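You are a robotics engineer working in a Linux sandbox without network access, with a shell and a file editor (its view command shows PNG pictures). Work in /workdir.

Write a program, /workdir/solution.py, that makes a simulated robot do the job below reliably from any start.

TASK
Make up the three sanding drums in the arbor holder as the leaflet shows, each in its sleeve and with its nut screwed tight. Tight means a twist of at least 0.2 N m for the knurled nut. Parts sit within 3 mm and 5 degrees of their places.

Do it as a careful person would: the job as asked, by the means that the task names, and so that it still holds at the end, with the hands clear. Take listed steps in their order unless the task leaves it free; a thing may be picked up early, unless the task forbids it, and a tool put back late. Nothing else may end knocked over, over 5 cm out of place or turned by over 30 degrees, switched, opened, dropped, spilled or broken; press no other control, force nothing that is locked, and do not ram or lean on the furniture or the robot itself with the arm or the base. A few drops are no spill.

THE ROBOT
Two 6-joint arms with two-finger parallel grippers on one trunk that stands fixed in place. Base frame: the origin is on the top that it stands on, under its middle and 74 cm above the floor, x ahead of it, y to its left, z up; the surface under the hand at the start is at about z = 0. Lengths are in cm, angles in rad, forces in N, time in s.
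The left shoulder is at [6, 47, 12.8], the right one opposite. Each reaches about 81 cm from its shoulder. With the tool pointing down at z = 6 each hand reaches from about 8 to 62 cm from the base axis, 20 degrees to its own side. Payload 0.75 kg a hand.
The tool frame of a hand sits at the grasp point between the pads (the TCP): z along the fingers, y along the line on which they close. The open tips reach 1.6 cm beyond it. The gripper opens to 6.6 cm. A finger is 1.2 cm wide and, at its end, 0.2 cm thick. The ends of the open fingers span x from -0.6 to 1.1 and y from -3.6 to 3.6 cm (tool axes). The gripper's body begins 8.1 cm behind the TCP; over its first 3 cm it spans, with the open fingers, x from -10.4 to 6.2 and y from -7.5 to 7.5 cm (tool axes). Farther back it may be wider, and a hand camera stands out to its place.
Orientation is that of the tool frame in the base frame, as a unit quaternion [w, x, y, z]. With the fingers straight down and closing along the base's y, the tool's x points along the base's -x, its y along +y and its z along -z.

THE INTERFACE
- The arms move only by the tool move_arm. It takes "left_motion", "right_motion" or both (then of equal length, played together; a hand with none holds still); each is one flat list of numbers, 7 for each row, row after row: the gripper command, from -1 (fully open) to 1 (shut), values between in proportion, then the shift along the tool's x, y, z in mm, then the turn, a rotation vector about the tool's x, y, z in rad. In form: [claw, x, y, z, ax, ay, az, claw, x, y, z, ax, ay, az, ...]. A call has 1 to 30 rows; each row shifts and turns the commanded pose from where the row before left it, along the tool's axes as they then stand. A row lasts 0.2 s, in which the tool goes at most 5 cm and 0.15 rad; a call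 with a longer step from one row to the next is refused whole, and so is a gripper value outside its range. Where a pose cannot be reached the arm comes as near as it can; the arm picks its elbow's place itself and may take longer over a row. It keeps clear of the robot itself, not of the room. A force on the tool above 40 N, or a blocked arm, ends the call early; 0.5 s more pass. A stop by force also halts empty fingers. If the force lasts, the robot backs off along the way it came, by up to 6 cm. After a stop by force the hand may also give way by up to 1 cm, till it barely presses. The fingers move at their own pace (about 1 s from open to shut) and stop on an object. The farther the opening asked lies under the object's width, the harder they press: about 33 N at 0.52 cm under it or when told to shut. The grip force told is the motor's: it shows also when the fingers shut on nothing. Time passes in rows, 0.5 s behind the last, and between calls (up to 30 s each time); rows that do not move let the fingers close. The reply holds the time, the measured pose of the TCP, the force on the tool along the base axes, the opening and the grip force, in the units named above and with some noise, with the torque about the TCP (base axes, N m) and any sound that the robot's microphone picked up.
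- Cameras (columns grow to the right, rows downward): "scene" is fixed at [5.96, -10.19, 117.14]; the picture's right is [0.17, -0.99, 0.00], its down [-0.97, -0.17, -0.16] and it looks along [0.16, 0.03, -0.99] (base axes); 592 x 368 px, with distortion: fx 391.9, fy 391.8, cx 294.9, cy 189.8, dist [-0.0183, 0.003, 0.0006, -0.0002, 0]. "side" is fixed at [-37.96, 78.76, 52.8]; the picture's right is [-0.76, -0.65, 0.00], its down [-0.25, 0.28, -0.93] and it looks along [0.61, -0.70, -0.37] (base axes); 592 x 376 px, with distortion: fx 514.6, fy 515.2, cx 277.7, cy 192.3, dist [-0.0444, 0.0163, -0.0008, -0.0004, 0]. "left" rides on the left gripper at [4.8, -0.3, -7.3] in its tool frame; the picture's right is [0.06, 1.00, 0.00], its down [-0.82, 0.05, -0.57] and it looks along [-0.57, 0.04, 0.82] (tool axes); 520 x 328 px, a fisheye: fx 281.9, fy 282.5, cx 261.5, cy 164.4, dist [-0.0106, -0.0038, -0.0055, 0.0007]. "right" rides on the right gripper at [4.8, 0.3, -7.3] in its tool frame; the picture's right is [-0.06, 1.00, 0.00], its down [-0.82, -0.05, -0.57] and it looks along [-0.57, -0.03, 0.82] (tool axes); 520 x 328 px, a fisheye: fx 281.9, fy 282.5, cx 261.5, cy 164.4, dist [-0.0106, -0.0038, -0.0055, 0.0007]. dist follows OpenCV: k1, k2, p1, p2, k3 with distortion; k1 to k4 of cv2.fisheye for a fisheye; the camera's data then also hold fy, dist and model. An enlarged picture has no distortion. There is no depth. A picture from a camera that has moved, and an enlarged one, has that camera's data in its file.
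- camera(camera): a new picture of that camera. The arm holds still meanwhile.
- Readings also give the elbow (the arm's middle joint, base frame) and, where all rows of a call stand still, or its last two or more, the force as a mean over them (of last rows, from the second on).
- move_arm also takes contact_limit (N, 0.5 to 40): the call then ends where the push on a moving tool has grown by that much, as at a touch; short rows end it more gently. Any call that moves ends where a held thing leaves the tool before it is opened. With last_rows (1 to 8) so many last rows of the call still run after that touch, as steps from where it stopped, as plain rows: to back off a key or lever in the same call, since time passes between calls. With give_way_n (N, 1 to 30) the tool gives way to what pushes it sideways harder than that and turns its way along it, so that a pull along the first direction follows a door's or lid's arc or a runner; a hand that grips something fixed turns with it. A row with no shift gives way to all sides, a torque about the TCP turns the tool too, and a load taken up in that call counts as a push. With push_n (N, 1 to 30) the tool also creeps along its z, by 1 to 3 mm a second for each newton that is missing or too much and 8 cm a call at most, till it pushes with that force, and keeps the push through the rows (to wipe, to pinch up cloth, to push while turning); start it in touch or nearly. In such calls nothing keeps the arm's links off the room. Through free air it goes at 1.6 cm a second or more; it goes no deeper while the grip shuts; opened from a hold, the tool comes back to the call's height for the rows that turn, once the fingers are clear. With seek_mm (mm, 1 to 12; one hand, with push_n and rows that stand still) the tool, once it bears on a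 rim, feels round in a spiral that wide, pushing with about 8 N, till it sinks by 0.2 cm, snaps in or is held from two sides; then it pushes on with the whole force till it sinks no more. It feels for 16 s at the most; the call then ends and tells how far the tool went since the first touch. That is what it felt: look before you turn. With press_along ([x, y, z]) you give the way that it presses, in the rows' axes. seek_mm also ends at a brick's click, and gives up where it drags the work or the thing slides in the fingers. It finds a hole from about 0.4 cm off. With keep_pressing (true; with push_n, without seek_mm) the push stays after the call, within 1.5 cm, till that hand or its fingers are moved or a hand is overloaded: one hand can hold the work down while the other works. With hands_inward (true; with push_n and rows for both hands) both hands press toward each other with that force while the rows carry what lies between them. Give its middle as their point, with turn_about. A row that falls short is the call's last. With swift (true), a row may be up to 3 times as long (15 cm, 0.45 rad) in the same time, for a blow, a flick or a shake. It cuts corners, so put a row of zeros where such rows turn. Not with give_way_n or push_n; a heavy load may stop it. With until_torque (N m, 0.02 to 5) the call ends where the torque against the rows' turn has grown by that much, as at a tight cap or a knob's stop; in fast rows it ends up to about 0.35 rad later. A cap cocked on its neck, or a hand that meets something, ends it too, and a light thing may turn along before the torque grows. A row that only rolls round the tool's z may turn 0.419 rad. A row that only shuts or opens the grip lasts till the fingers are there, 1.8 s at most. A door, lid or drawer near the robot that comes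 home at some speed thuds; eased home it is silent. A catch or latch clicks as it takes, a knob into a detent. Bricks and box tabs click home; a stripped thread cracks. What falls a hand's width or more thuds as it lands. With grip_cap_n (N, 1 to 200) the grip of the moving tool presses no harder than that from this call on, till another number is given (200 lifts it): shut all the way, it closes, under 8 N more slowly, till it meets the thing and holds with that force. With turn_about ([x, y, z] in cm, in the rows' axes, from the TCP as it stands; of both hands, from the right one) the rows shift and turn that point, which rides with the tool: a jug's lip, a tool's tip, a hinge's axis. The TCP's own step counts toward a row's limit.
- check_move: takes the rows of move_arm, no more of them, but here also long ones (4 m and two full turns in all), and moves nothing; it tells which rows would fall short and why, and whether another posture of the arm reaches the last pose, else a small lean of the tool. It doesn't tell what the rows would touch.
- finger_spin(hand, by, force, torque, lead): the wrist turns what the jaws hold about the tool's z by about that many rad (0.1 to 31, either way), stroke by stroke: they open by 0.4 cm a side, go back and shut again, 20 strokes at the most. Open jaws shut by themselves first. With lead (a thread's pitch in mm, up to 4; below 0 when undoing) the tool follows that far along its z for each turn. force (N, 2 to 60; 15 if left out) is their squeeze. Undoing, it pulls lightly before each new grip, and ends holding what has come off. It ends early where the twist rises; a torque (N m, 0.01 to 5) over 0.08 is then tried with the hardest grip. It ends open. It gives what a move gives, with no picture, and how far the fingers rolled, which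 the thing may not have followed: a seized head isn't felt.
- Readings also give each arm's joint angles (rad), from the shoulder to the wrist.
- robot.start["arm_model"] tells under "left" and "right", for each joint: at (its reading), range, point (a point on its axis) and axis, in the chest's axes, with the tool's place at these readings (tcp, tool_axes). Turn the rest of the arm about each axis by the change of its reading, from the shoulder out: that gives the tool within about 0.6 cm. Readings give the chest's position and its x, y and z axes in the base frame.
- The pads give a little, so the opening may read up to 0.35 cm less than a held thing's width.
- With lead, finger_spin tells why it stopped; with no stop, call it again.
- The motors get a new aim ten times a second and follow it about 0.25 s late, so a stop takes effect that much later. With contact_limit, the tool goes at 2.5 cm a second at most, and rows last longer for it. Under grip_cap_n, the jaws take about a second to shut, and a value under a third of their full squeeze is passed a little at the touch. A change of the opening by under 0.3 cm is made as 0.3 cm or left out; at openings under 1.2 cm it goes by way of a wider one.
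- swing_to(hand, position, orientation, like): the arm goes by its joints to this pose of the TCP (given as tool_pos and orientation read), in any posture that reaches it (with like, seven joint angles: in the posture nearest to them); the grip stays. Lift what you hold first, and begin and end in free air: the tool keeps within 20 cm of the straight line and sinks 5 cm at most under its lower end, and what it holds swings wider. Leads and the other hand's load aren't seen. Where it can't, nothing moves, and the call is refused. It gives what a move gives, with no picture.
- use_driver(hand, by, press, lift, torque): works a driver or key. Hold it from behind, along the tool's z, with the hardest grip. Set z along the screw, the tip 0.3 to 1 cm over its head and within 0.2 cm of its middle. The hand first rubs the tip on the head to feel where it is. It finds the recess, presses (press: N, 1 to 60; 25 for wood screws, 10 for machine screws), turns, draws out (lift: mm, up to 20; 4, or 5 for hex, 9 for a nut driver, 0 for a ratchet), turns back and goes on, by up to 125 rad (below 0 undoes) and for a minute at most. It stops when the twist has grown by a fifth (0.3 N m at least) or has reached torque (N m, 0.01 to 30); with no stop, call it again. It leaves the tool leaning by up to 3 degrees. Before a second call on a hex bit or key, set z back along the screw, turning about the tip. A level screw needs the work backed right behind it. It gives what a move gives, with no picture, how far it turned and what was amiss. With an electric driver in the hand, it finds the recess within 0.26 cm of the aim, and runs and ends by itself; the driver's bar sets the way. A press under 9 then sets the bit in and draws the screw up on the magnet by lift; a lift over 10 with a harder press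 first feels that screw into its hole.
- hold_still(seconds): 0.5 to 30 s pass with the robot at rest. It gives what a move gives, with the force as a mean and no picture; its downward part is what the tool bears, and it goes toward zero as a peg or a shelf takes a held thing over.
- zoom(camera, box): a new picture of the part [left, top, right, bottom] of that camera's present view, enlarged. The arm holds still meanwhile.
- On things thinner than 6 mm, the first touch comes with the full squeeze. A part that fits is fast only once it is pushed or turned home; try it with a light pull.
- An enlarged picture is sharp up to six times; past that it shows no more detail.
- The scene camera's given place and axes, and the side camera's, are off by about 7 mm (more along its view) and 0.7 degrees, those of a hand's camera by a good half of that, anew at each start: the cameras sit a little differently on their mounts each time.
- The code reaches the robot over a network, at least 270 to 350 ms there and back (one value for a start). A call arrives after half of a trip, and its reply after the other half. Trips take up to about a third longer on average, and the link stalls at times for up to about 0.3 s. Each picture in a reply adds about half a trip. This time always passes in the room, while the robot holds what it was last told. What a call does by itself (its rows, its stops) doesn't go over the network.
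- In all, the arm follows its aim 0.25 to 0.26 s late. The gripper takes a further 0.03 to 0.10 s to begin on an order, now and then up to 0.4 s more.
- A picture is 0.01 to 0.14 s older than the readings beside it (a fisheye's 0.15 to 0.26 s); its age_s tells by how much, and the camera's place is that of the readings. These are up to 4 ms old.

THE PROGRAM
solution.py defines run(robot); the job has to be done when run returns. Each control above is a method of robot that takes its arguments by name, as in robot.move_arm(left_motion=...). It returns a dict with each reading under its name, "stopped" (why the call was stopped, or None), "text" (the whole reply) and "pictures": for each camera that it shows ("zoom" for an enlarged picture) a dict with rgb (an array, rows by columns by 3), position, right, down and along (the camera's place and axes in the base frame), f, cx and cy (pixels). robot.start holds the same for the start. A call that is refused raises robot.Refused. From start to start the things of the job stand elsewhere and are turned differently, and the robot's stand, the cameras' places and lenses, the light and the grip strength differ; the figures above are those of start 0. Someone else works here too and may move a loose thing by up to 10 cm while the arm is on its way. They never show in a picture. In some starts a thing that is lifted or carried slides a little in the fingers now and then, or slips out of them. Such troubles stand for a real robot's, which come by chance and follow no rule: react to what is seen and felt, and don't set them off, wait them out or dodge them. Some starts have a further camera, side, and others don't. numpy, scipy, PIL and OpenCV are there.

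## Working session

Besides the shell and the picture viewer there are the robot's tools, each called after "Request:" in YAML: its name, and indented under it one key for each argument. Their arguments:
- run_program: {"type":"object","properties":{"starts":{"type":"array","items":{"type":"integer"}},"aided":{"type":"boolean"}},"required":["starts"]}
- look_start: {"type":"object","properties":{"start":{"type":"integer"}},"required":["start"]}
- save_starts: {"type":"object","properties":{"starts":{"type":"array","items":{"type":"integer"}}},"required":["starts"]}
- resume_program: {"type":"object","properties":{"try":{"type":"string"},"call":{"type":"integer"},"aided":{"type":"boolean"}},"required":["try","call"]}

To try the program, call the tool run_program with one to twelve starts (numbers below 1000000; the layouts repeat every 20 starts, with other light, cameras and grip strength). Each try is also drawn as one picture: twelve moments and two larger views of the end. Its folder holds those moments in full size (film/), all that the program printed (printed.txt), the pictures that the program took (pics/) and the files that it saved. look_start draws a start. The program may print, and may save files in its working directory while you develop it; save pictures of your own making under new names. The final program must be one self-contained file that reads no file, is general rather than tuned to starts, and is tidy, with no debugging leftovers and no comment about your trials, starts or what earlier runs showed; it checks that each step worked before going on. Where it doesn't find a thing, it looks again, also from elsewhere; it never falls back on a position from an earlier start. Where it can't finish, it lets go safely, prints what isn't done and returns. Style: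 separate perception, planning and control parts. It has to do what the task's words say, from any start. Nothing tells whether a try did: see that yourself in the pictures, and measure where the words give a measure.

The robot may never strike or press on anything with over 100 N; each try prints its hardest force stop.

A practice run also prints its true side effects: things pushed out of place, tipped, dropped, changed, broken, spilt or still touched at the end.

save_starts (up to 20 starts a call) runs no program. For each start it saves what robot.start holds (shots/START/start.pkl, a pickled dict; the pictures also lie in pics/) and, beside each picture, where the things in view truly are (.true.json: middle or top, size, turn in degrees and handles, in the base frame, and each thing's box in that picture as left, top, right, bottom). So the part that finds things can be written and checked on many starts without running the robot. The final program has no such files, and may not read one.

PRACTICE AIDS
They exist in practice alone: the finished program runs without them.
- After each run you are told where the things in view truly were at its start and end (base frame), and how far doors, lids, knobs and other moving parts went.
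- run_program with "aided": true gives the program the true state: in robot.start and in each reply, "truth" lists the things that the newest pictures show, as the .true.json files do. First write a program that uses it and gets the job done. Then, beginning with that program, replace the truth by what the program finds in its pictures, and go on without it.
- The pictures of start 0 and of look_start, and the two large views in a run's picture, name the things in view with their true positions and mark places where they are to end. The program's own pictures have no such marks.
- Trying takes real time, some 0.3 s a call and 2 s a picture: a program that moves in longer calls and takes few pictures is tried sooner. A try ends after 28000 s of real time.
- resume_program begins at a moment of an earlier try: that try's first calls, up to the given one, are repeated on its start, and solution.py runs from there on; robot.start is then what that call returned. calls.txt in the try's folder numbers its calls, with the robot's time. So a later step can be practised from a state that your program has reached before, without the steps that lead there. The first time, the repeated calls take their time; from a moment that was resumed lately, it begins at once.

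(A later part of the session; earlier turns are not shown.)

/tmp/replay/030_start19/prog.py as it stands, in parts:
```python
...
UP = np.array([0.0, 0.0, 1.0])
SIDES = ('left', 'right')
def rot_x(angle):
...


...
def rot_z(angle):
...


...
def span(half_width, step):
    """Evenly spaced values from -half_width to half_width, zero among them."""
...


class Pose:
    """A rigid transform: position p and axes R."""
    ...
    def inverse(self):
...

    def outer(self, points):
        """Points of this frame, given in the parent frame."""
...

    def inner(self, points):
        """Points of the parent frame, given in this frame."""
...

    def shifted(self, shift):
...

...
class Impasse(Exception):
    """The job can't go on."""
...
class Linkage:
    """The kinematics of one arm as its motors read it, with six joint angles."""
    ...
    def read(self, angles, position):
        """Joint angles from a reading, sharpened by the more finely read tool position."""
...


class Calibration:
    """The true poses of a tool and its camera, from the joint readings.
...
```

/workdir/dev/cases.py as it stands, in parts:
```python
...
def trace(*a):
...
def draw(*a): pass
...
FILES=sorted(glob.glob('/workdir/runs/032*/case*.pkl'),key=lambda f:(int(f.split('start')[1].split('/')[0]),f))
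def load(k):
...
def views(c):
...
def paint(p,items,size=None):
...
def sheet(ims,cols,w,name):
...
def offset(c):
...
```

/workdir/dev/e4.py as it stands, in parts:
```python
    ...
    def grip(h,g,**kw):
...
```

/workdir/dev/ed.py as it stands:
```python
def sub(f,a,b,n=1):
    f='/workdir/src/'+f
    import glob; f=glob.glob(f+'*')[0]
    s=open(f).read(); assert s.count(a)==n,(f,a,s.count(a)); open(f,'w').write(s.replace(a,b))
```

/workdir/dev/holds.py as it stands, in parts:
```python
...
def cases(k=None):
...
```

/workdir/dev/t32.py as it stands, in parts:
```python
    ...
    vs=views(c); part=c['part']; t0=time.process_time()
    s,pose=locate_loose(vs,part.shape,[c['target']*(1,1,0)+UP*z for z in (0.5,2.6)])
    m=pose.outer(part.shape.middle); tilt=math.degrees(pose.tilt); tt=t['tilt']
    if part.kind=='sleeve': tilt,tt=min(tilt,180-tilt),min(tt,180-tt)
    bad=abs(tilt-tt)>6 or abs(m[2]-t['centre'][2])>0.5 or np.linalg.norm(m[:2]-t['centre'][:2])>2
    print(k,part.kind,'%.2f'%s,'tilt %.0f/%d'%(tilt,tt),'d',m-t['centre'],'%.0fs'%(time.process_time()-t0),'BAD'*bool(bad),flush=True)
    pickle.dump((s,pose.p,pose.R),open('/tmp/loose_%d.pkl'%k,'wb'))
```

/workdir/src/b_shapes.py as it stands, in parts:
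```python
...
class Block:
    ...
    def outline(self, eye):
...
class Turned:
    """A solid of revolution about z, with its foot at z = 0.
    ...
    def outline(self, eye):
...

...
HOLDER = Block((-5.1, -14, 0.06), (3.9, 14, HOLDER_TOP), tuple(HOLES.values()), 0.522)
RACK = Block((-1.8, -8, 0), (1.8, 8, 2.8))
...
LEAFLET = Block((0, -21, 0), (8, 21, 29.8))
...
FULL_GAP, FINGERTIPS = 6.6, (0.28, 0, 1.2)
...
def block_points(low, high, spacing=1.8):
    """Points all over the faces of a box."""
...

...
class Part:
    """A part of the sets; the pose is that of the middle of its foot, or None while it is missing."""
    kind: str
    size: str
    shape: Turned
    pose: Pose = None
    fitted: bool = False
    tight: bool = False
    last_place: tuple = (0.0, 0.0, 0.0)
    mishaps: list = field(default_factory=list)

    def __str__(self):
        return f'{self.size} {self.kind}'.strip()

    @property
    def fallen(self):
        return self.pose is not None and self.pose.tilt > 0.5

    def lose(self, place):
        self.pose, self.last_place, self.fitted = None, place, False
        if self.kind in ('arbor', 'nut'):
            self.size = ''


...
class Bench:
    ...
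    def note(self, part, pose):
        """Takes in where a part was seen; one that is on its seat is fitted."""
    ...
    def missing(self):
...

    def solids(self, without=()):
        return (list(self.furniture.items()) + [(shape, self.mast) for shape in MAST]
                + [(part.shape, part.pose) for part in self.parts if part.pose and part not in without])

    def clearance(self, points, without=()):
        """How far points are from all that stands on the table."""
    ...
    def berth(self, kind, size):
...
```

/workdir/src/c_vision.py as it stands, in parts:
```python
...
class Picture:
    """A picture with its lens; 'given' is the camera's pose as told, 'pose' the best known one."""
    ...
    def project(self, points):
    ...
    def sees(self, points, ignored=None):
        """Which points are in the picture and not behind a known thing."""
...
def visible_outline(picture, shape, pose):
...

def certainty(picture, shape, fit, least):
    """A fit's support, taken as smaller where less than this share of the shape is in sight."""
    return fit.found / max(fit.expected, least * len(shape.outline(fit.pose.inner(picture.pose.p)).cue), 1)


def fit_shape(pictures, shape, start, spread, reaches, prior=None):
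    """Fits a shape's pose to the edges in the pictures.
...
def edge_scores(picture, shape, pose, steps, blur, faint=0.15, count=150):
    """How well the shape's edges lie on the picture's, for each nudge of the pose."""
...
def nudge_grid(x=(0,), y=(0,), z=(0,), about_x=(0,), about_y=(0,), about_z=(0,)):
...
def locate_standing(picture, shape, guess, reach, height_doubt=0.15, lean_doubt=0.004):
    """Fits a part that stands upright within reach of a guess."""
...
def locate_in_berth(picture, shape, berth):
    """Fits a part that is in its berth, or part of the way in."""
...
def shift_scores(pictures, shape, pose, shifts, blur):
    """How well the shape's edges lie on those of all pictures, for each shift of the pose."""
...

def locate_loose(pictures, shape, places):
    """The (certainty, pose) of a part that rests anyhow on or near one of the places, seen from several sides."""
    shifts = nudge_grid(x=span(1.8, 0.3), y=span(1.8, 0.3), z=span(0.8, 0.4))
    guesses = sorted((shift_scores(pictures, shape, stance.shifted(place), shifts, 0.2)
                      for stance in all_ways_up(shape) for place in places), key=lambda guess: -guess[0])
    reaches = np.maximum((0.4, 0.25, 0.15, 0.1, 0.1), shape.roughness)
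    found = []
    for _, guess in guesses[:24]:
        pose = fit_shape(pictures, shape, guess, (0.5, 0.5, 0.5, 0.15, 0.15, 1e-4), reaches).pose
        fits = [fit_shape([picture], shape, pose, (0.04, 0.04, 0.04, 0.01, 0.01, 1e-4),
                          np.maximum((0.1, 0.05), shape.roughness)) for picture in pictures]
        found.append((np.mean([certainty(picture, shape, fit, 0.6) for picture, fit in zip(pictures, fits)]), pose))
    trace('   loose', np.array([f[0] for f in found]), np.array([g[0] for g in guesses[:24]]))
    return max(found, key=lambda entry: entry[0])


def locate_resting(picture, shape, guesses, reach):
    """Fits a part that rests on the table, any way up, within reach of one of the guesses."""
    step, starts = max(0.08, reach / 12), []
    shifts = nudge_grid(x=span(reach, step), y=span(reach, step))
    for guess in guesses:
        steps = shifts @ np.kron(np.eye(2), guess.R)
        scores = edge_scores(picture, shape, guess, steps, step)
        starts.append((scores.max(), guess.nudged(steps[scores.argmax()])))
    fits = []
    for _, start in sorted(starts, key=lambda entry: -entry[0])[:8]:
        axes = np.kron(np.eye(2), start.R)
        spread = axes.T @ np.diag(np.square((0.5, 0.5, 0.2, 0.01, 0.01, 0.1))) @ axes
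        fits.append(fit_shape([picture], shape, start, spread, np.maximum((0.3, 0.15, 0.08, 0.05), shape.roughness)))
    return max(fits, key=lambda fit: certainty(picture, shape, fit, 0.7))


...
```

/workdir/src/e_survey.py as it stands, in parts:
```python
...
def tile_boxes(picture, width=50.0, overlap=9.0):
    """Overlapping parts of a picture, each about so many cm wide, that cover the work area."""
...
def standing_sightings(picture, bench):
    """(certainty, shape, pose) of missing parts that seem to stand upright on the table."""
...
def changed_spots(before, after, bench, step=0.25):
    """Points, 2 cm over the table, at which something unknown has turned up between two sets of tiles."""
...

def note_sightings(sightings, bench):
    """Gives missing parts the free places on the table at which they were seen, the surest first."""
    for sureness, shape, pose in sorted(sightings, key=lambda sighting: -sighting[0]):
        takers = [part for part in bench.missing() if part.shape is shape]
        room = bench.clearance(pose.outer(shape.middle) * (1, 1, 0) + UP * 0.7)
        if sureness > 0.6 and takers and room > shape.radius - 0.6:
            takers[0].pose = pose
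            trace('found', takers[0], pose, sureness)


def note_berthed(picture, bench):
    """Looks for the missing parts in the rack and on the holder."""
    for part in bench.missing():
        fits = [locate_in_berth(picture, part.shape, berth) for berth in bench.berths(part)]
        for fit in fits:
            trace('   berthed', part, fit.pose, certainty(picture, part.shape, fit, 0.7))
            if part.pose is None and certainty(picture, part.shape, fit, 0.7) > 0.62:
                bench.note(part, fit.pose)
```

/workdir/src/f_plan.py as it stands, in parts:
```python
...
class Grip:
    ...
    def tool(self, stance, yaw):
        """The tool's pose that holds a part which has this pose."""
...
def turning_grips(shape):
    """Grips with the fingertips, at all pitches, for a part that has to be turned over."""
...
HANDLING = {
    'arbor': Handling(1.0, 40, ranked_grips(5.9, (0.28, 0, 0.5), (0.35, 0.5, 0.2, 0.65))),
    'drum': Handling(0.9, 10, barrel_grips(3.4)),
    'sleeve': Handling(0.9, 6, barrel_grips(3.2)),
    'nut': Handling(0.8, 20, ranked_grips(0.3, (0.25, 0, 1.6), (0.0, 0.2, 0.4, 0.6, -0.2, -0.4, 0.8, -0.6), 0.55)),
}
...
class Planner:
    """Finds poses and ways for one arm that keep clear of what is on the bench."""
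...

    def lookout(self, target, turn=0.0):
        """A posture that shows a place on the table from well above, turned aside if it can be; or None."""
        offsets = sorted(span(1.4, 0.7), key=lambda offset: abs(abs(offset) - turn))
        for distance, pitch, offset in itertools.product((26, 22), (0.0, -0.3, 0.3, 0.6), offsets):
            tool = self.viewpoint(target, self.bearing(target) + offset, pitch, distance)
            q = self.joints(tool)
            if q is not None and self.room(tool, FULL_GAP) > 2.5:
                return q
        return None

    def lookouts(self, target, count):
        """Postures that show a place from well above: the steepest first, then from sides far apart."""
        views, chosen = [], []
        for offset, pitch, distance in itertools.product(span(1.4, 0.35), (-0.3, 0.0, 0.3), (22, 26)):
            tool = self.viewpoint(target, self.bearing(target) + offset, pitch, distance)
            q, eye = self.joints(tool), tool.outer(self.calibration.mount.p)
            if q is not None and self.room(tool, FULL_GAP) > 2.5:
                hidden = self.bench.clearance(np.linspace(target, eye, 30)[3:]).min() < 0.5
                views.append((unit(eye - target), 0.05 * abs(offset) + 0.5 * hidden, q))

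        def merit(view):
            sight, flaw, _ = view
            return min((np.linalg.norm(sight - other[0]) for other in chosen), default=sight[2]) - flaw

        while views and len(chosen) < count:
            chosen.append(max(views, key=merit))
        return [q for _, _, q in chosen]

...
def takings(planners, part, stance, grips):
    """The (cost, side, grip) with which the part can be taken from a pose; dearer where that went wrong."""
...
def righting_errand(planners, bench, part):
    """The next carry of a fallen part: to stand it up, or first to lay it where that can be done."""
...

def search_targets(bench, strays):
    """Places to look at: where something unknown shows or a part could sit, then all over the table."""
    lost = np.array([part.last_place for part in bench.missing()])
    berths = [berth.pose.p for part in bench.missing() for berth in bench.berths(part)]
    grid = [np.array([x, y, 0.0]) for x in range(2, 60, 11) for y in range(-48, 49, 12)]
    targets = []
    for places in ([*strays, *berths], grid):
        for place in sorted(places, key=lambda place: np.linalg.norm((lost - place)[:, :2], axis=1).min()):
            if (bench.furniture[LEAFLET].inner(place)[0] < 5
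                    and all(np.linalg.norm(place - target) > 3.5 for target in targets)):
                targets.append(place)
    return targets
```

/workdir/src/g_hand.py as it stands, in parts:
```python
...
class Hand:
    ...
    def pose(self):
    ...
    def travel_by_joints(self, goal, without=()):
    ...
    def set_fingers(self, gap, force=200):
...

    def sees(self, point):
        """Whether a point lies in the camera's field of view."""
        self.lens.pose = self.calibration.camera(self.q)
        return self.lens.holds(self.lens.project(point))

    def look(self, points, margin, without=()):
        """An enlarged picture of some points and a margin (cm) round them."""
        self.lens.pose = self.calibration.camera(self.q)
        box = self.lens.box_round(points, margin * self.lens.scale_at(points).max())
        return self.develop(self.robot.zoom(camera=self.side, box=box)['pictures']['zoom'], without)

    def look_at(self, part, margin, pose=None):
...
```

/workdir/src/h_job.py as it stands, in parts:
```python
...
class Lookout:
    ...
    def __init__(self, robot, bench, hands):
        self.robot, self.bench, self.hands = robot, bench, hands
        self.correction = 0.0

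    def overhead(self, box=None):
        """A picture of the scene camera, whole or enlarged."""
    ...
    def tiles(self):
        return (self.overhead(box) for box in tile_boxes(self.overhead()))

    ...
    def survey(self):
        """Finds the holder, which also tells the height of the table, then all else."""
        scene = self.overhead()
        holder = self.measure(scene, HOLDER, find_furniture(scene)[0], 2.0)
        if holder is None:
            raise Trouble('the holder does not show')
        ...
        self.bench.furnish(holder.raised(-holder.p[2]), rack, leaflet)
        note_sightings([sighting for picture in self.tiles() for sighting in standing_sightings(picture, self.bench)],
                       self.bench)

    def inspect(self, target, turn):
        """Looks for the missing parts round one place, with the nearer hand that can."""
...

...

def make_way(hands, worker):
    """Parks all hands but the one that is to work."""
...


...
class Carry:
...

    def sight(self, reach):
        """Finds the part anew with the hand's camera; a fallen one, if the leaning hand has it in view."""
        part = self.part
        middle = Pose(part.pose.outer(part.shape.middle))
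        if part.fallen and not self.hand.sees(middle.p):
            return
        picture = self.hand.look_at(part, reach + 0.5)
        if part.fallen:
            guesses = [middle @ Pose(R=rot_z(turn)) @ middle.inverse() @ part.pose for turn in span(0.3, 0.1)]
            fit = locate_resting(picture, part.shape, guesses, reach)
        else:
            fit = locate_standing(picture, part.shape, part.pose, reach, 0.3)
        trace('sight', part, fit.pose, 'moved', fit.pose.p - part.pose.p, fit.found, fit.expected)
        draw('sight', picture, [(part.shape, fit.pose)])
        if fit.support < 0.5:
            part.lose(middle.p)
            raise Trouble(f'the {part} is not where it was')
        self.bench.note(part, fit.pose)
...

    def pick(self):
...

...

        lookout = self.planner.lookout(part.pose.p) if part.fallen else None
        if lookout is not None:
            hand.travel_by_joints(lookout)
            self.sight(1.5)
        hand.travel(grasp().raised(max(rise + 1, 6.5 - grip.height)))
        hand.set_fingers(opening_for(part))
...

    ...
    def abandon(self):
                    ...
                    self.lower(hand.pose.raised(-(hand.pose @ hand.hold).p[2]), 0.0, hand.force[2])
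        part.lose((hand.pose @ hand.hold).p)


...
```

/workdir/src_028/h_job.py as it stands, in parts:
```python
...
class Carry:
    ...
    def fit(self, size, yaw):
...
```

```bash
cd /workdir && export OMP_NUM_THREADS=1 OPENBLAS_NUM_THREADS=1; timeout 570 python3 dev/t32.py "range(1,71,2)" > /tmp/l1.txt 2>&1; sort -n /tmp/l0.txt /tmp/l1.txt | cut -c1-90 | head -80; cat dev/x13.py
```

```text
0 sleeve 0.94 tilt 90/90 d [ 1.54 -0.51  0.01] 20s 
1 sleeve 0.92 tilt 89/90 d [ 1.43 -0.63  0.05] 17s 
2 sleeve 0.91 tilt 90/90 d [ 1.43 -0.6  -0.04] 18s 
3 nut 0.77 tilt 90/90 d [ 1.44 -0.68  0.01] 20s 
4 nut 0.90 tilt 1/0 d [ 1.42 -0.75 -0.03] 17s 
5 nut 0.75 tilt 178/180 d [ 1.41 -0.6   0.03] 18s 
6 drum 0.92 tilt 0/0 d [ 0.47  0.57 -0.03] 18s 
7 drum 0.87 tilt 0/0 d [ 0.46  0.79 -0.01] 21s 
8 drum 0.76 tilt 93/93 d [0.48 0.58 0.03] 20s 
9 sleeve 1.00 tilt 0/0 d [0.34 0.78 0.01] 19s 
10 sleeve 0.92 tilt 0/0 d [0.45 0.68 0.08] 17s 
11 nut 0.91 tilt 14/11 d [0.36 0.68 0.01] 15s 
12 nut 0.02 tilt 53/0 d [-1.51 -1.88 -0.51] 14s BAD
14 arbor 0.78 tilt 97/96 d [-0.99 -0.72  0.11] 20s 
15 arbor 0.84 tilt 1/0 d [-0.91 -0.87  0.03] 19s 
16 drum 0.83 tilt 92/93 d [-1.01 -0.66  0.07] 22s 
17 sleeve 0.99 tilt 2/0 d [-0.94 -0.75  0.14] 18s 
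18 nut 0.78 tilt 3/0 d [-0.82 -0.64  0.07] 12s 
19 arbor 0.76 tilt 111/110 d [-0.38 -0.01 -0.03] 19s 
20 arbor 0.93 tilt 0/0 d [-0.34 -0.01  0.06] 19s 
21 drum 0.90 tilt 0/0 d [-0.31  0.02 -0.05] 18s 
22 sleeve 0.95 tilt 1/0 d [-0.33 -0.01 -0.05] 17s 
23 nut 0.86 tilt 0/0 d [-0.35 -0.17  0.12] 17s 
24 nut 0.86 tilt 0/0 d [-0.32 -0.08  0.06] 12s 
25 drum 0.75 tilt 92/92 d [-1.83 -2.28  0.02] 18s BAD
26 drum 0.81 tilt 93/93 d [-1.78 -2.23 -0.02] 21s BAD
27 drum 0.34 tilt 86/93 d [-1.53 -1.85  0.48] 22s BAD
28 sleeve 0.40 tilt 11/0 d [-1.71 -1.79  0.4 ] 19s BAD
29 sleeve 0.39 tilt 19/0 d [-1.17 -1.59  0.26] 17s BAD
30 nut 0.42 tilt 127/180 d [-2.   -1.13 -0.93] 14s BAD
31 arbor 0.62 tilt 101/96 d [-0.65 -1.14  0.29] 21s 
32 arbor 0.88 tilt 0/0 d [-0.46 -1.56 -0.02] 22s 
33 arbor 0.53 tilt 90/96 d [-0.52 -1.54  0.1 ] 20s BAD
34 drum 0.79 tilt 93/93 d [-0.63 -1.59  0.02] 22s 
35 sleeve 0.83 tilt 0/0 d [-0.64 -1.51 -0.02] 19s 
36 nut 0.72 tilt 4/0 d [-0.67 -1.56 -0.  ] 18s 
37 nut 0.74 tilt 1/0 d [-0.75 -1.64  0.05] 16s 
38 arbor 0.75 tilt 60/60 d [ 0.77  1.27 -0.04] 23s 
39 arbor 0.83 tilt 0/0 d [0.75 1.24 0.01] 19s 
40 arbor 0.80 tilt 0/0 d [0.8  1.25 0.04] 20s 
41 drum 0.76 tilt 93/93 d [ 0.73  1.27 -0.01] 18s 
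42 nut 0.77 tilt 6/0 d [0.62 1.26 0.05] 16s BAD
43 nut 0.71 tilt 2/180 d [ 0.7   1.29 -0.19] 17s BAD
44 arbor 0.59 tilt 98/96 d [ 1.12  0.04 -0.05] 21s 
45 arbor 0.76 tilt 126/126 d [ 1.06  0.21 -0.07] 20s 
46 arbor 0.67 tilt 92/93 d [1.19 0.25 0.02] 19s 
47 drum 0.84 tilt 92/93 d [1.24 0.08 0.06] 19s 
48 sleeve 0.92 tilt 90/90 d [1.   0.22 0.01] 19s 
49 nut 0.73 tilt 5/0 d [ 0.95  0.21 -0.04] 17s 
50 nut 0.71 tilt 178/180 d [ 1.18  0.14 -0.04] 19s 
51 drum 0.88 tilt 1/0 d [-0.54  1.78 -0.01] 18s 
52 drum 0.84 tilt 0/0 d [-0.72  1.41  0.  ] 19s 
53 drum 0.81 tilt 93/93 d [-0.9   1.62 -0.04] 23s 
54 sleeve 0.99 tilt 5/5 d [0.24 1.62 0.07] 19s 
55 nut 0.72 tilt 4/0 d [-0.4   1.82  0.01] 17s 
56 sleeve 0.37 tilt 43/0 d [1.19 1.77 0.64] 17s BAD
57 sleeve 0.94 tilt 89/90 d [0.81 2.5  0.08] 19s BAD
58 sleeve 0.87 tilt 89/90 d [1.11 2.43 0.08] 17s BAD
59 nut 0.39 tilt 18/0 d [1.22 2.39 0.17] 17s BAD
60 drum 0.86 tilt 92/92 d [ 0.15 -0.73  0.06] 23s 
62 sleeve 0.99 tilt 0/0 d [-0.13 -0.72  0.02] 18s 
63 sleeve 0.94 tilt 0/0 d [-0.06 -0.61  0.08] 16s 
64 nut 0.73 tilt 6/0 d [-0.02 -0.72  0.02] 17s 
# data collection: injected drops, overhead tiles and hand views of each
import random as _rnd
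_R=_rnd.Random(5); _send=Hand.send; _tiles=[]
def send(s,rows,**o):
    if getattr(s,'inject',0) and s.load and len(rows)>2:
        s.inject-=1
        if not s.inject:
            k=_R.randrange(1,min(28,len(rows)-1)); claw=1-2*min(6.6,s.gap+1.5)/6.6
            _send(s,rows[:k]+[[claw,*r[1:]] for r in rows[k:k+2]]); trace('INJECT drop',s.load,(s.pose@s.hold).p); s.fell=(s.pose@s.hold).p
            _send(s,[[1,0,0,0,0,0,0]]*3); s.aim,s.adrift=command_for(s.q),True
            return False
    return _send(s,rows,**o)
_zoom=Lookout.overhead
def shot_of(): return dict(_last[0])
_last=[None]; _pi=Picture.__init__
def pi(s,shot): _pi(s,shot); s.shot=shot
Picture.__init__=pi
_tl=Lookout.tiles
def tiles(s): t=list(_tl(s)); _tiles.append(t); return t
Lookout.tiles=tiles
def tp(P): return None if P is None else (P.p.copy(),P.R.copy())
def pack(p): return dict(shot={k:(np.asarray(v,np.uint8) if k=='rgb' else v) for k,v in p.shot.items()},pose=tp(p.pose),tool=tp(getattr(p,'tool',None)))
def truth(job): job.lookout.overhead(); return list(_Dev.truth)
def work(job):
    b=job.bench; job.prepare(); _R.seed(int(abs(job.hands['left'].q[1])*1e6)); v=_R.choice((0,0,1,2)); trace('VARIANT',v)
    _pickle.dump([pack(p) for p in _tiles[0]],open('ref.pkl','wb'))
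    while any(b.lacking(k) for k in KINDS[:v]):
        try: job.step()
        except Trouble as t: trace('TROUBLE',t); job.withdraw()
    Hand.send=send; n=0
    for kind,count in zip(KINDS,((3,1,1,2),(0,3,2,2),(0,0,3,3))[v]):
        loose=[p for p in b.parts if p.kind==kind and not p.fitted and p.pose]; _R.shuffle(loose)
        for part in loose[:count]:
            size=part.size or _R.choice(SIZES)
            berth=Berth(b.seat('arbor',size).raised({'arbor':0,'drum':2.7,'sleeve':2.9,'nut':8.7}[kind]),LEAD_IN[kind],size)
            e=errand_to(job.planners,part,takings(job.planners,part,part.pose,HANDLING[kind].grips),berth)
            if e is None: continue
            make_way(job.hands.values(),None); before=truth(job); hand=job.worker(e.side); hand.fell=None
            hand.inject=_R.choice((1,2,2,2)); c=Carry(hand,part,e.grip)
            try: c.pick(); hand.travel(c.tool_for(berth,e.yaw).raised(berth.depth+2))
            except Trouble as t: trace('TROUBLE',t)
            hand.inject=0; job.withdraw(); part.pose=None
            if hand.fell is None: part.pose=Pose((200,0,0)); continue
            make_way(job.hands.values(),None); hand.robot.hold_still(seconds=3); after=truth(job)
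            moved=[(min([np.linalg.norm(np.subtract(t['centre'],u['centre'])) for u in before if u['name']==t['name']]+[99]),k) for k,t in enumerate(after) if kind in t['name'] and part.size in t['name']]
            t=after[max(moved)[1]] if moved and max(moved)[0]>0.05 else None
            trace('LANDED',part,t and (t['centre'],t['tilt']))
            case=dict(part=b.parts.index(part),truth=t,fell=hand.fell,tiles=[pack(p) for p in job.lookout.tiles()],views=[],
                      parts=[(p.size,p.fitted,tp(p.pose)) for p in b.parts],furniture=[tp(p) for p in b.furniture.values()],mast=tp(b.mast),
                      calibration={s:h.calibration.values for s,h in job.hands.items()})
            part.pose=Pose((200,0,0))
            if t:
                target=np.array([*(t['centre'][:2]+np.array([_R.gauss(0,.4),_R.gauss(0,.4)])),2.0]); case['target']=target
                for h in sorted(job.hands.values(),key=lambda h:np.linalg.norm(h.linkage.shoulder-target)):
                    qs=h.planner.lookouts(target,3)
                    if qs:
                        try:
                            for q in qs:
                                job.worker(h.side).travel_by_joints(q); p=h.look(target+block_points((-6,-6,-2),(6,6,4),8),1.0); case['views'].append(dict(pack(p),gap=h.gap,side=h.side))
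                        except Trouble as t2: trace('TROUBLE',t2); job.withdraw()
                        break
                part.pose=Pose(np.array(t['centre'])-part.shape.middle*(t['tilt']<30 or t['tilt']>150)) if kind!='arbor' else Pose(np.array(t['centre'])-(0,0,4.6 if t['tilt']<60 else 7))
            n+=1; _pickle.dump(case,open('case%d.pkl'%n,'wb'))
    raise Impasse('data collected')
Job.work=work
Job.undone=lambda s:['test']
```

```bash
cd /workdir && cat > dev/t37.py <<'EOF'
exec(open('/workdir/dev/cases.py').read())
cv2.setNumThreads(1)
ims=[]
for k in eval(sys.argv[1]):
    c=load(k); t=c['truth']; vs=views(c); shape=c['part'].shape
    s,p,R=pickle.load(open('/tmp/loose_%d.pkl'%k,'rb')); pose=Pose(p,R)
    out=[]
    for flip in (0,1):
        best=(0,None)
        for h in ((0.7,0.9) if flip else (0,)):
            g=pose@Pose(UP*2*h*(shape.height/1.4),rot_x(math.pi)) if flip else pose
            q=fit_shape(vs,shape,g,(0.5,0.5,0.5,0.15,0.15,1e-4),np.maximum((0.4,0.25,0.15,0.1,0.1),shape.roughness)).pose
            fits=[fit_shape([v],shape,q,(0.04,0.04,0.04,0.01,0.01,1e-4),np.maximum((0.1,0.05),shape.roughness)) for v in vs]
            cs=[certainty(v,shape,f,0.6) for v,f in zip(vs,fits)]
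            out.append('%d %.2f z %.2f tilt %.0f found %d'%(flip,np.mean(cs),q.outer(shape.middle)[2],math.degrees(q.tilt),sum(f.found for f in fits)))
    print(k,t['tilt'],out)
    if k in (43,42,50):
        for v in vs:
            px=v.project(pose.outer(shape.middle)[None])[0].astype(int); ims.append((paint(v,[])[max(0,px[1]-60):px[1]+60,max(0,px[0]-80):px[0]+80],str(k)))
sheet(ims,3,400,'/tmp/d.png')
EOF
python3 dev/t37.py "[3,4,5,11,18,23,24,36,37,42,43,49,50,55,64]" | head -20
```

```text
3 90 ['0 0.76 z 1.31 tilt 90 found 649', '1 0.42 z 1.20 tilt 89 found 339', '1 0.53 z 1.24 tilt 87 found 451']
4 0 ['0 0.89 z 0.67 tilt 0 found 628', '1 0.45 z 0.86 tilt 179 found 429', '1 0.44 z 0.86 tilt 179 found 426']
5 180 ['0 0.75 z 0.73 tilt 178 found 598', '1 0.68 z 0.42 tilt 2 found 382', '1 0.65 z 0.33 tilt 7 found 350']
11 11 ['0 0.91 z 4.11 tilt 14 found 574', '1 0.37 z 4.27 tilt 171 found 308', '1 0.40 z 4.37 tilt 170 found 342']
18 0 ['0 0.72 z 3.94 tilt 3 found 467', '1 0.43 z 4.21 tilt 175 found 406', '1 0.50 z 4.30 tilt 177 found 483']
23 0 ['0 0.85 z 0.82 tilt 0 found 528', '1 0.37 z 0.96 tilt 173 found 360', '1 0.39 z 1.13 tilt 177 found 376']
24 0 ['0 0.86 z 3.96 tilt 0 found 588', '1 0.39 z 4.09 tilt 172 found 369', '1 0.49 z 4.24 tilt 179 found 478']
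36 0 ['0 0.71 z 0.70 tilt 4 found 499', '1 0.42 z 0.91 tilt 179 found 407', '1 0.42 z 0.92 tilt 179 found 407']
37 0 ['0 0.73 z 0.68 tilt 6 found 507', '1 0.41 z 0.92 tilt 179 found 399', '1 0.40 z 0.94 tilt 179 found 392']
42 0 ['0 0.75 z 0.75 tilt 5 found 495', '1 0.45 z 0.95 tilt 173 found 430', '1 0.50 z 1.10 tilt 179 found 474']
43 180 ['0 0.70 z 0.51 tilt 2 found 474', '1 0.64 z 0.80 tilt 179 found 609', '1 0.63 z 0.80 tilt 179 found 604']
49 0 ['0 0.69 z 0.68 tilt 8 found 481', '1 0.41 z 0.82 tilt 173 found 393', '1 0.48 z 0.98 tilt 180 found 466']
50 180 ['0 0.71 z 0.70 tilt 179 found 662', '1 0.59 z 0.44 tilt 5 found 364', '1 0.62 z 0.43 tilt 6 found 388']
55 0 ['0 0.71 z 0.71 tilt 3 found 500', '1 0.46 z 1.01 tilt 179 found 438', '1 0.46 z 1.01 tilt 179 found 438']
64 0 ['0 0.72 z 0.73 tilt 6 found 500', '1 0.48 z 1.01 tilt 178 found 461', '1 0.47 z 1.05 tilt 179 found 449']
```

View /tmp/d.png

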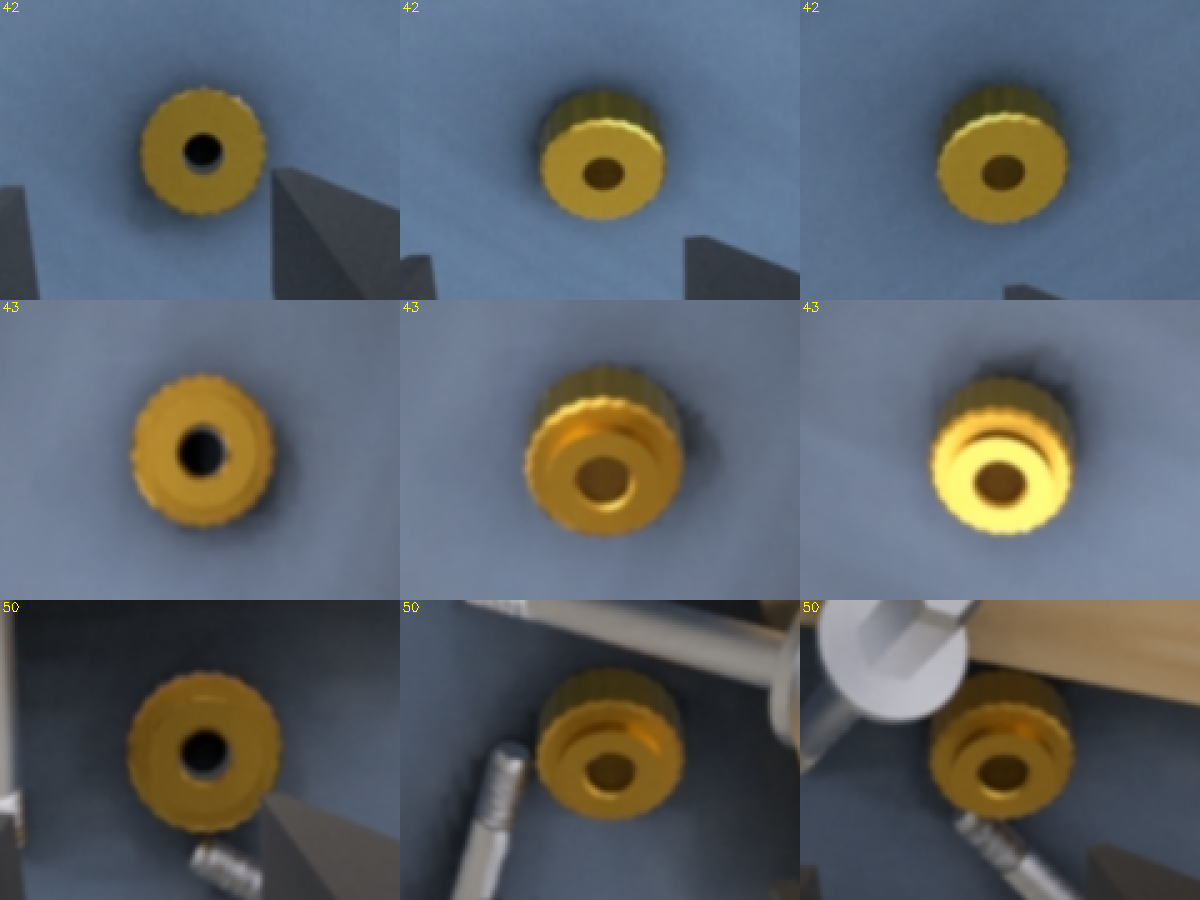

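```bash
cd /workdir && PYTHONPATH=dev python3 - <<'EOF'
from ed import sub
s=open('src/c_vision.py').read()
a=s.index('def locate_loose'); b=s.index('def locate_resting')
s=s[:a]+'''def refine_loose(pictures, shape, guess):
    """The (merit, certainty, pose) of a part that is fitted to several pictures."""
    reaches = np.maximum((0.4, 0.25, 0.15, 0.1, 0.1), shape.roughness)
    pose = fit_shape(pictures, shape, guess, (0.5, 0.5, 0.5, 0.15, 0.15, 1e-4), reaches).pose
    fits = [fit_shape([picture], shape, pose, (0.04, 0.04, 0.04, 0.01, 0.01, 1e-4),
                      np.maximum((0.1, 0.05), shape.roughness)) for picture in pictures]
    sureness = np.mean([certainty(picture, shape, fit, 0.6) for picture, fit in zip(pictures, fits)])
    return sureness * sum(fit.found for fit in fits), sureness, pose


def locate_loose(pictures, shape, place):
    """The (certainty, pose) of a part that rests anyhow near a place, on the table or on furniture."""
    shifts = nudge_grid(x=span(2.7, 0.3), y=span(2.7, 0.3), z=span(0.8, 0.4))
    guesses = sorted((shift_scores(pictures, shape, stance.shifted((*place[:2], height)), shifts, 0.2)
                      for stance in all_ways_up(shape) for height in (0.5, 2.6)), key=lambda guess: -guess[0])
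    best = max((refine_loose(pictures, shape, guess) for _, guess in guesses[:24]), key=lambda found: found[0])
    reverse = refine_loose(pictures, shape, best[2] @ Pose(UP * shape.height, rot_x(math.pi)))
    _, sureness, pose = max(best, reverse, key=lambda found: found[0])
    if math.sin(pose.tilt) < 0.16:
        pose = Pose(pose.outer(shape.middle), rot_x(math.pi * round(pose.tilt / math.pi))) @ Pose(-shape.middle)
    return sureness, pose


'''+s[b:]
open('src/c_vision.py','w').write(s)
s=open('dev/t32.py').read()
s=s.replace("[c['target']*(1,1,0)+UP*z for z in (0.5,2.6)]","c['target']+offset(c)").replace("m[:2]-t['centre'][:2])>2","(m-t['centre']-offset(c))[:2])>1").replace("m-t['centre'],'%","m-t['centre']-offset(c),'%")
open('dev/t32.py','w').write(s)
EOF
export OMP_NUM_THREADS=1 OPENBLAS_NUM_THREADS=1
(nohup python3 dev/t32.py "range(0,71,2)" > /tmp/l0.txt 2>&1 &) ; (nohup python3 dev/t32.py "range(1,71,2)" > /tmp/l1.txt 2>&1 &); sleep 1; cat dev/p5.py
```

```text
def carry_out(job,errand):
    b=job.bench; rng=np.random.default_rng(1)
    for kind in KINDS:
        for k,part in enumerate([p for p in b.parts if p.kind==kind and p.pose]):
            keep=part.pose
            for tries in range(200):
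                st=part.shape.resting(math.pi) if (kind=='nut' and k<2) or (kind=='drum' and k==0) else part.shape.lying()
                part.pose=flat_pose(*(np.array([30,0])+rng.normal(0,(8,15),2)),0,rng.uniform(-3.14,3.14))@st
                if b.clearance(part.pose.outer(np.r_[part.shape.surface,[part.shape.middle]]),[part]).min()>0.3: break
            t=_time.process_time()
            e=righting_errand(job.planners,b,part)
            r='%s pitch %.2f tilt %.0f cost %.1f'%(e.side,e.grip.pitch,e.berth.pose.tilt*57.3,e.cost) if e else 'NONE room %.1f'%b.clearance(part.pose.outer(part.shape.middle),[part])
            print(part,part.pose.p[:2].round(),'tilt %.0f'%(part.pose.tilt*57.3),r,'%.1fs'%(_time.process_time()-t),flush=True)
            part.pose=keep
    raise SystemError
Job.carry_out=carry_out
```

```bash
cd /workdir && PYTHONPATH=dev python3 - <<'EOF'
from ed import sub
sub('b_', "    last_place: tuple = (0.0, 0.0, 0.0)\n", "    last_places: tuple = ()\n")
sub('b_', """    def lose(self, place):
        self.pose, self.last_place, self.fitted = None, place, False
""", """    def lose(self, *places):
        self.pose, self.last_places, self.fitted = None, places, False
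""")
s=open('src/f_plan.py').read()
a=s.index('    def lookout(self'); b=s.index('    def lookouts(self')
s=s[:a]+s[b:]
a=s.index('def search_targets')
s=s[:a]+'''def search_order(bench, places):
    """Places to look at, 2 cm over the table: the nearest to where a part was lost first, none twice."""
    lost = np.array([place for part in bench.missing() for place in part.last_places] or [bench.mast.p])
    targets = []
    for place in sorted(places, key=lambda place: np.linalg.norm((lost - place)[:, :2], axis=1).min()):
        target = np.array([*place[:2], 2.0])
        if (bench.furniture[LEAFLET].inner(target)[0] < 4
                and all(np.linalg.norm(target - other) > 2 for other in targets)):
            targets.append(target)
    return targets


def likely_places(bench, changes):
    """Where the missing parts will be: where the table has changed, where they last were, or in a berth."""
    last = [place for part in bench.missing() for place in part.last_places]
    berths = [berth.pose.p for part in bench.missing() if part.last_places for berth in bench.berths(part)]
    return search_order(bench, changes)[:5] + search_order(bench, last + berths)


def all_places(bench):
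    return search_order(bench, [np.array([x, y, 0.0]) for x in range(2, 60, 11) for y in range(-48, 49, 12)])
'''
open('src/f_plan.py','w').write(s)

s=open('src/h_job.py').read()
a=s.index('    def inspect(self'); b=s.index('def make_way')
s=s[:a]+'''    def visit(self, target, count):
        """Takes the nearer hand that can to so many views of a place, and yields it at each."""
        for hand in sorted(self.hands, key=lambda hand: np.linalg.norm(hand.linkage.shoulder - target)):
            postures = hand.planner.lookouts(target, count)
            for posture in postures:
                make_way(self.hands, hand)
                hand.set_fingers(FULL_GAP)
                hand.travel_by_joints(posture)
                yield hand
            if postures:
                return

    def inspect(self, target):
        """The (certainty, part, pose) of missing parts that seem to be at a place, in a berth or anyhow."""
        pictures = []
        for hand in self.visit(target, 3):
            sightings = berthed_sightings(hand.look(target + block_points((-7, -7, -2), (7, 7, 8), 8), 1.0), self.bench)
            if sightings:
                return sightings
            pictures.append(hand.look(target + block_points((-6, -6, -2), (6, 6, 4), 8), 1.0))
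        return loose_sightings(pictures, target, self.bench)

    def sweep(self):
        """Looks all over the table for missing parts that stand upright; then again, also from aside."""
        for count in (1, 2):
            for target in all_places(self.bench):
                for hand in self.visit(target, count):
                    picture = hand.look(target + block_points((-8, -8, -2), (8, 8, 4), 8), 1.0)
                    note_standing(standing_sightings(picture, self.bench), self.bench)
                    draw('sweep', picture, [(p.shape, p.pose) for p in self.bench.parts if p.pose])
                    if not self.bench.missing():
                        return
        raise Impasse(f'the {self.bench.missing()[0]} is nowhere to be seen')

    def search(self):
        """Finds a missing part with the hands' cameras, at the likely places first."""
        make_way(self.hands, None)
        best = (0.0, None, None)
        for target in likely_places(self.bench, changed_spots(self.first_tiles, self.tiles(), self.bench)):
            best = max([best, *self.inspect(target)], key=lambda sighting: sighting[0])
            trace('inspected', target, *best)
            if best[0] > 0.6:
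                break
        if best[0] > 0.48:
            self.bench.note(*best[1:])
        else:
            self.sweep()


'''+s[b:]
open('src/h_job.py','w').write(s)
sub('h_', "        self.correction = 0.0\n", "        self.correction, self.first_tiles = 0.0, []\n")
sub('h_', "        return (self.overhead(box) for box in tile_boxes(self.overhead()))", "        return [self.overhead(box) for box in tile_boxes(self.overhead())]")
sub('h_', """        note_sightings([sighting for picture in self.tiles() for sighting in standing_sightings(picture, self.bench)],
                       self.bench)
""", """        self.first_tiles = self.tiles()
        note_standing([sighting for tile in self.first_tiles for sighting in standing_sightings(tile, self.bench)],
                      self.bench)
""")
sub('h_', """        lookout = self.planner.lookout(part.pose.p) if part.fallen else None
        if lookout is not None:
            hand.travel_by_joints(lookout)
            self.sight(1.5)
""", """        for lookout in self.planner.lookouts(part.pose.outer(part.shape.middle), 1) if part.fallen else ():
            hand.set_fingers(FULL_GAP)
            hand.travel_by_joints(lookout)
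            self.sight(1.5)
""")
sub('h_', "        part.lose((hand.pose @ hand.hold).p)\n", "        part.lose((hand.pose @ hand.hold).p, self.origin.pose.outer(part.shape.middle))\n")
s=open('src/e_survey.py').read()
s=s.replace('def note_sightings(','def note_standing(')
a=s.index('def note_berthed')
s=s[:a]+'''def berthed_sightings(picture, bench):
    """(certainty, part, pose) of missing parts that surely are in the rack or on their way into a set."""
    fits = [(part, locate_in_berth(picture, part.shape, berth))
            for part in bench.missing() for berth in bench.berths(part)]
    sightings = [(certainty(picture, part.shape, fit, 0.7), part, fit.pose) for part, fit in fits]
    trace('   berthed', np.array([s[0] for s in sightings]))
    return [sighting for sighting in sightings if sighting[0] > 0.62]


def loose_sightings(pictures, place, bench):
    """(certainty, part, pose) of each missing part as it best fits several pictures of a place."""
    if len(pictures) < 2:
        return []
    for picture in pictures:
        picture.screens += bench.blocks()
    sightings = []
    for part in {part.shape: part for part in bench.missing()}.values():
        sureness, pose = locate_loose(pictures, part.shape, place)
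        sightings.append((sureness, part, pose))
        draw('loose', pictures[-1], [(part.shape, pose)])
    return sightings
'''
open('src/e_survey.py','w').write(s)
sub('b_', """    def solids(self, without=()):
""", """    def blocks(self):
        return [(block, self.furniture[block]) for block in (HOLDER, RACK)]

    def solids(self, without=()):
""")
EOF
sort -n /tmp/l0.txt /tmp/l1.txt | cut -c1-90 | head -80
```

```text
0 sleeve 0.94 tilt 90/90 d [-0.01  0.17  0.01] 33s 
1 sleeve 0.92 tilt 90/90 d [-0.13 -0.    0.09] 32s 
2 sleeve 0.91 tilt 90/90 d [-0.13  0.07 -0.04] 25s 
3 nut 0.76 tilt 90/90 d [-0.1  -0.01  0.01] 28s 
4 nut 0.89 tilt 0/0 d [-0.14 -0.07 -0.03] 25s 
5 nut 0.75 tilt 180/180 d [ 1.31 -0.7   0.03] 29s BAD
```

```bash
cd /workdir && PYTHONPATH=dev python3 - <<'EOF'
from ed import sub
s=open('src/h_job.py').read()
a=s.index('    def sight(self, reach):'); b=s.index("        trace('sight', part")
s=s[:a]+'''    def sight(self, reach):
        """Finds the part anew with the hand's camera; a fallen one, if the leaning hand has it in view."""
        part = self.part
        picture = self.hand.look_at(part, reach + 0.5)
        if part.fallen:
            picture.screens += self.bench.blocks()
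            if share_in_sight(picture, part.shape, part.pose) < 0.45:
                return
            fit = locate_fallen(picture, part.shape, part.pose, reach)
        else:
            fit = locate_standing(picture, part.shape, part.pose, reach, 0.3)
'''+s[b:]
open('src/h_job.py','w').write(s)
sub('h_', """        if fit.support < 0.5:
            part.lose(middle.p)
""", """        if fit.support < (0.4 if part.fallen else 0.5):
            part.lose(part.pose.outer(part.shape.middle))
""")
s=open('src/g_hand.py').read()
a=s.index('    def sees(self, point)'); b=s.index('    def look(self')
open('src/g_hand.py','w').write(s[:a]+s[b:])
s=open('src/c_vision.py').read()
a=s.index('def locate_resting'); b=s.index("        steps = shifts @ np.kron(np.eye(2), guess.R)")
s=s[:a]+'''def locate_fallen(picture, shape, pose, reach):
    """Fits a part that rests at a known tilt, and may have rolled or turned a little from a pose."""
    step, starts, middle = max(0.08, reach / 12), [], Pose(pose.outer(shape.middle))
    shifts = nudge_grid(x=span(reach, step), y=span(reach, step))
    for turn in span(0.3, 0.1):
        guess = middle @ Pose(R=rot_z(turn)) @ middle.inverse() @ pose
'''+s[b:]
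s=s.replace("for _, start in sorted(starts, key=lambda entry: -entry[0])[:8]:","for start in [pose] + [start for _, start in sorted(starts, key=lambda entry: -entry[0])[:4]]:")
s=s.replace('''def certainty(picture''','''def share_in_sight(picture, shape, pose):
    return len(visible_outline(picture, shape, pose).cue) / len(shape.outline(pose.inner(picture.pose.p)).cue)


def certainty(picture''')
open('src/c_vision.py','w').write(s)
EOF
sed -n '/^def locate_fallen/,/^def locate_held/p' src/c_vision.py
cat > dev/t38.py <<'EOF'
exec(open('/workdir/dev/cases.py').read())
if len(sys.argv)>2: exec(open(sys.argv[2]).read())
_starts={}
def setup(k):
    c=load(k); b=c['bench']; part=c['part']
    if not c['truth'] or not os.path.exists('/tmp/loose_%d.pkl'%k): return
    s,p,R=pickle.load(open('/tmp/loose_%d.pkl'%k,'rb'))
    if s<0.48: return
    part.pose=Pose(p,R)
    for j in range(k-1,-1,-1):
        if os.path.dirname(FILES[j])!=c['dir']: break
        q=b.parts[pickle.load(open(FILES[j],'rb'))['part']]
        q.pose=Pose((200,0,0))
    if c['dir'] not in _starts: _starts[c['dir']]=pickle.load(open(c['dir']+'/log.pkl','rb'))[0]
    start=_starts[c['dir']]; planners={}
    for side in SIDES:
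        L=Linkage(start,side); q=L.read(start[side+'_joint angles'],start[side+'_tool_pos'])
        cal=Calibration(L,L.tool(q).inverse()@Picture(start['pictures'][side]).given); cal.values=c['calibration'][side]; planners[side]=Planner(cal,b)
    return c,b,part,planners
for k in eval(sys.argv[1]):
    r=setup(k)
    if not r: continue
    c,b,part,planners=r; t=time.process_time()
    if part.fallen:
        e=righting_errand(planners,b,part)
        r='%s pitch %.2f ->tilt %.0f cost %.1f'%(e.side,e.grip.pitch,e.berth.pose.tilt*57.3,e.cost) if e else 'NONE takings %d'%len(takings(planners,part,part.pose,turning_grips(part.shape)))
    else:
        w=takings(planners,part,part.pose,HANDLING[part.kind].grips); r='ok' if w else 'NONE'
        if w: continue
    m=part.pose.outer(part.shape.middle)
    print(k,part,m.round(1),'tilt %.0f'%(part.pose.tilt*57.3),'room %.1f'%b.clearance(m,[part]),r,'%.0fs'%(time.process_time()-t),flush=True)
EOF
sleep 480; sort -n /tmp/l0.txt /tmp/l1.txt | awk '$3<0.65 || /BAD/' | cut -c1-90 | head -40; wc -l /tmp/l?.txt
```

```text
def locate_fallen(picture, shape, pose, reach):
    """Fits a part that rests at a known tilt, and may have rolled or turned a little from a pose."""
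    step, starts, middle = max(0.08, reach / 12), [], Pose(pose.outer(shape.middle))
    shifts = nudge_grid(x=span(reach, step), y=span(reach, step))
    for turn in span(0.3, 0.1):
        guess = middle @ Pose(R=rot_z(turn)) @ middle.inverse() @ pose
        steps = shifts @ np.kron(np.eye(2), guess.R)
        scores = edge_scores(picture, shape, guess, steps, step)
        starts.append((scores.max(), guess.nudged(steps[scores.argmax()])))
    fits = []
    for start in [pose] + [start for _, start in sorted(starts, key=lambda entry: -entry[0])[:4]]:
        axes = np.kron(np.eye(2), start.R)
        spread = axes.T @ np.diag(np.square((0.5, 0.5, 0.2, 0.01, 0.01, 0.1))) @ axes
        fits.append(fit_shape([picture], shape, start, spread, np.maximum((0.3, 0.15, 0.08, 0.05), shape.roughness)))
    return max(fits, key=lambda fit: certainty(picture, shape, fit, 0.7))


def locate_held(picture, shape, guess, pivot, width):
5 nut 0.75 tilt 180/180 d [ 1.31 -0.7   0.03] 29s BAD
12 nut 0.03 tilt 110/0 d [-2.66 -3.07 -1.73] 24s BAD
25 drum 0.75 tilt 92/92 d [-1.83 -2.28  0.02] 28s BAD
26 drum 0.81 tilt 93/93 d [-1.78 -2.23 -0.02] 31s BAD
27 drum 0.78 tilt 93/93 d [-1.81 -2.31  0.06] 33s BAD
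28 sleeve 0.97 tilt 0/0 d [-1.75 -2.25 -0.01] 30s BAD
29 sleeve 0.93 tilt 0/0 d [-1.77 -2.26  0.03] 27s BAD
30 nut 0.79 tilt 0/180 d [-1.29 -1.55 -0.25] 21s BAD
33 arbor 0.52 tilt 103/96 d [ 0.01 -0.14  0.09] 32s BAD
43 nut 0.64 tilt 180/180 d [-0.01  0.    0.1 ] 30s 
  22 /tmp/l0.txt
  21 /tmp/l1.txt
  43 total
```

```bash
cd /workdir && cat > dev/t37.py <<'EOF'
exec(open('/workdir/dev/cases.py').read())
cv2.setNumThreads(1)
ims=[]
BOSS=Turned([(0,0.95),(0.4,0.95)],0.435,[(0,0.95)],[],[],0.07)
for k in eval(sys.argv[1]):
    c=load(k); t=c['truth']; vs=views(c); shape=c['part'].shape
    s,p,R=pickle.load(open('/tmp/loose_%d.pkl'%k,'rb')); pose=Pose(p,R)
    out=[]
    for flip in (0,1):
        g=pose@Pose(UP*shape.height,rot_x(math.pi)) if flip else pose
        m,s,q=refine_loose(vs,shape,g)
        e=[edge_scores(v,shape,q,np.zeros((1,6)),0.02,count=1000)[0] for v in vs]
        b=[edge_scores(v,BOSS,q,np.zeros((1,6)),0.02,count=1000)[0] for v in vs]
        out.append('tilt %3.0f merit %.0f %.2f z %.2f e %.2f boss %s'%(math.degrees(q.tilt),m,s,q.outer(shape.middle)[2],np.mean(e),np.array(b)))
    print(k,t['tilt'],*sorted(out),sep=' | ')
    if k in (30,5):
        for v in vs:
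            px=v.project(pose.outer(shape.middle)[None])[0].astype(int); ims.append((paint(v,[])[max(0,px[1]-60):px[1]+60,max(0,px[0]-80):px[0]+80],str(k)))
sheet(ims,3,400,'/tmp/d.png')
EOF
python3 dev/t37.py "[4,5,18,23,24,30,36,37,42,43,49,50,55,64]" | head -20
```

```text
4 | 0 | tilt   0 merit 561 0.89 z 0.67 e 0.81 boss [0.51 0.1  0.32] | tilt 179 merit 192 0.45 z 0.86 e 0.47 boss [0.02 0.   0.33]
5 | 180 | tilt   2 merit 266 0.68 z 0.42 e 0.83 boss [0.25 0.34 0.38] | tilt 178 merit 445 0.75 z 0.73 e 0.71 boss [0.37 0.66 0.69]
18 | 0 | tilt   3 merit 338 0.72 z 3.94 e 0.76 boss [0. 0. 0.] | tilt 175 merit 177 0.43 z 4.22 e 0.45 boss [-0.    0.22  0.31]
23 | 0 | tilt   0 merit 440 0.84 z 0.82 e 0.84 boss [0.  0.2 0.2] | tilt 175 merit 136 0.38 z 0.99 e 0.49 boss [0.   0.2  0.15]
24 | 0 | tilt   0 merit 504 0.86 z 3.96 e 0.80 boss [0. 0. 0.] | tilt 172 merit 143 0.39 z 4.09 e 0.45 boss [0.01 0.22 0.15]
30 | 180 | tilt   1 merit 361 0.77 z 3.65 e 0.72 boss [0. 0. 0.] | tilt 180 merit 326 0.62 z 3.94 e 0.62 boss [0.27 0.63 0.68]
36 | 0 | tilt   4 merit 356 0.71 z 0.70 e 0.84 boss [0.   0.13 0.19] | tilt 179 merit 170 0.42 z 0.92 e 0.51 boss [0.   0.28 0.18]
37 | 0 | tilt   6 merit 363 0.72 z 0.68 e 0.83 boss [-0.    0.17  0.32] | tilt 179 merit 163 0.41 z 0.92 e 0.53 boss [0.   0.3  0.22]
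42 | 0 | tilt   5 merit 373 0.75 z 0.75 e 0.87 boss [-0.    0.39  0.33] | tilt 173 merit 190 0.44 z 0.95 e 0.56 boss [-0.    0.29  0.22]
43 | 180 | tilt   2 merit 327 0.70 z 0.51 e 0.83 boss [0.27 0.15 0.19] | tilt 179 merit 390 0.64 z 0.80 e 0.70 boss [0.4  0.58 0.58]
49 | 0 | tilt   8 merit 332 0.69 z 0.68 e 0.83 boss [-0.    0.17  0.27] | tilt 173 merit 162 0.41 z 0.82 e 0.56 boss [-0.    0.22  0.26]
50 | 180 | tilt   5 merit 216 0.59 z 0.44 e 0.73 boss [0.1  0.19 0.39] | tilt 179 merit 469 0.71 z 0.70 e 0.65 boss [0.23 0.57 0.64]
55 | 0 | tilt   3 merit 354 0.71 z 0.71 e 0.84 boss [0.51 0.43 0.12] | tilt 179 merit 202 0.46 z 1.01 e 0.53 boss [0.06 0.36 0.26]
64 | 0 | tilt   6 merit 359 0.72 z 0.73 e 0.86 boss [0.01 0.13 0.3 ] | tilt 178 merit 220 0.48 z 1.01 e 0.54 boss [0.01 0.32 0.29]
```

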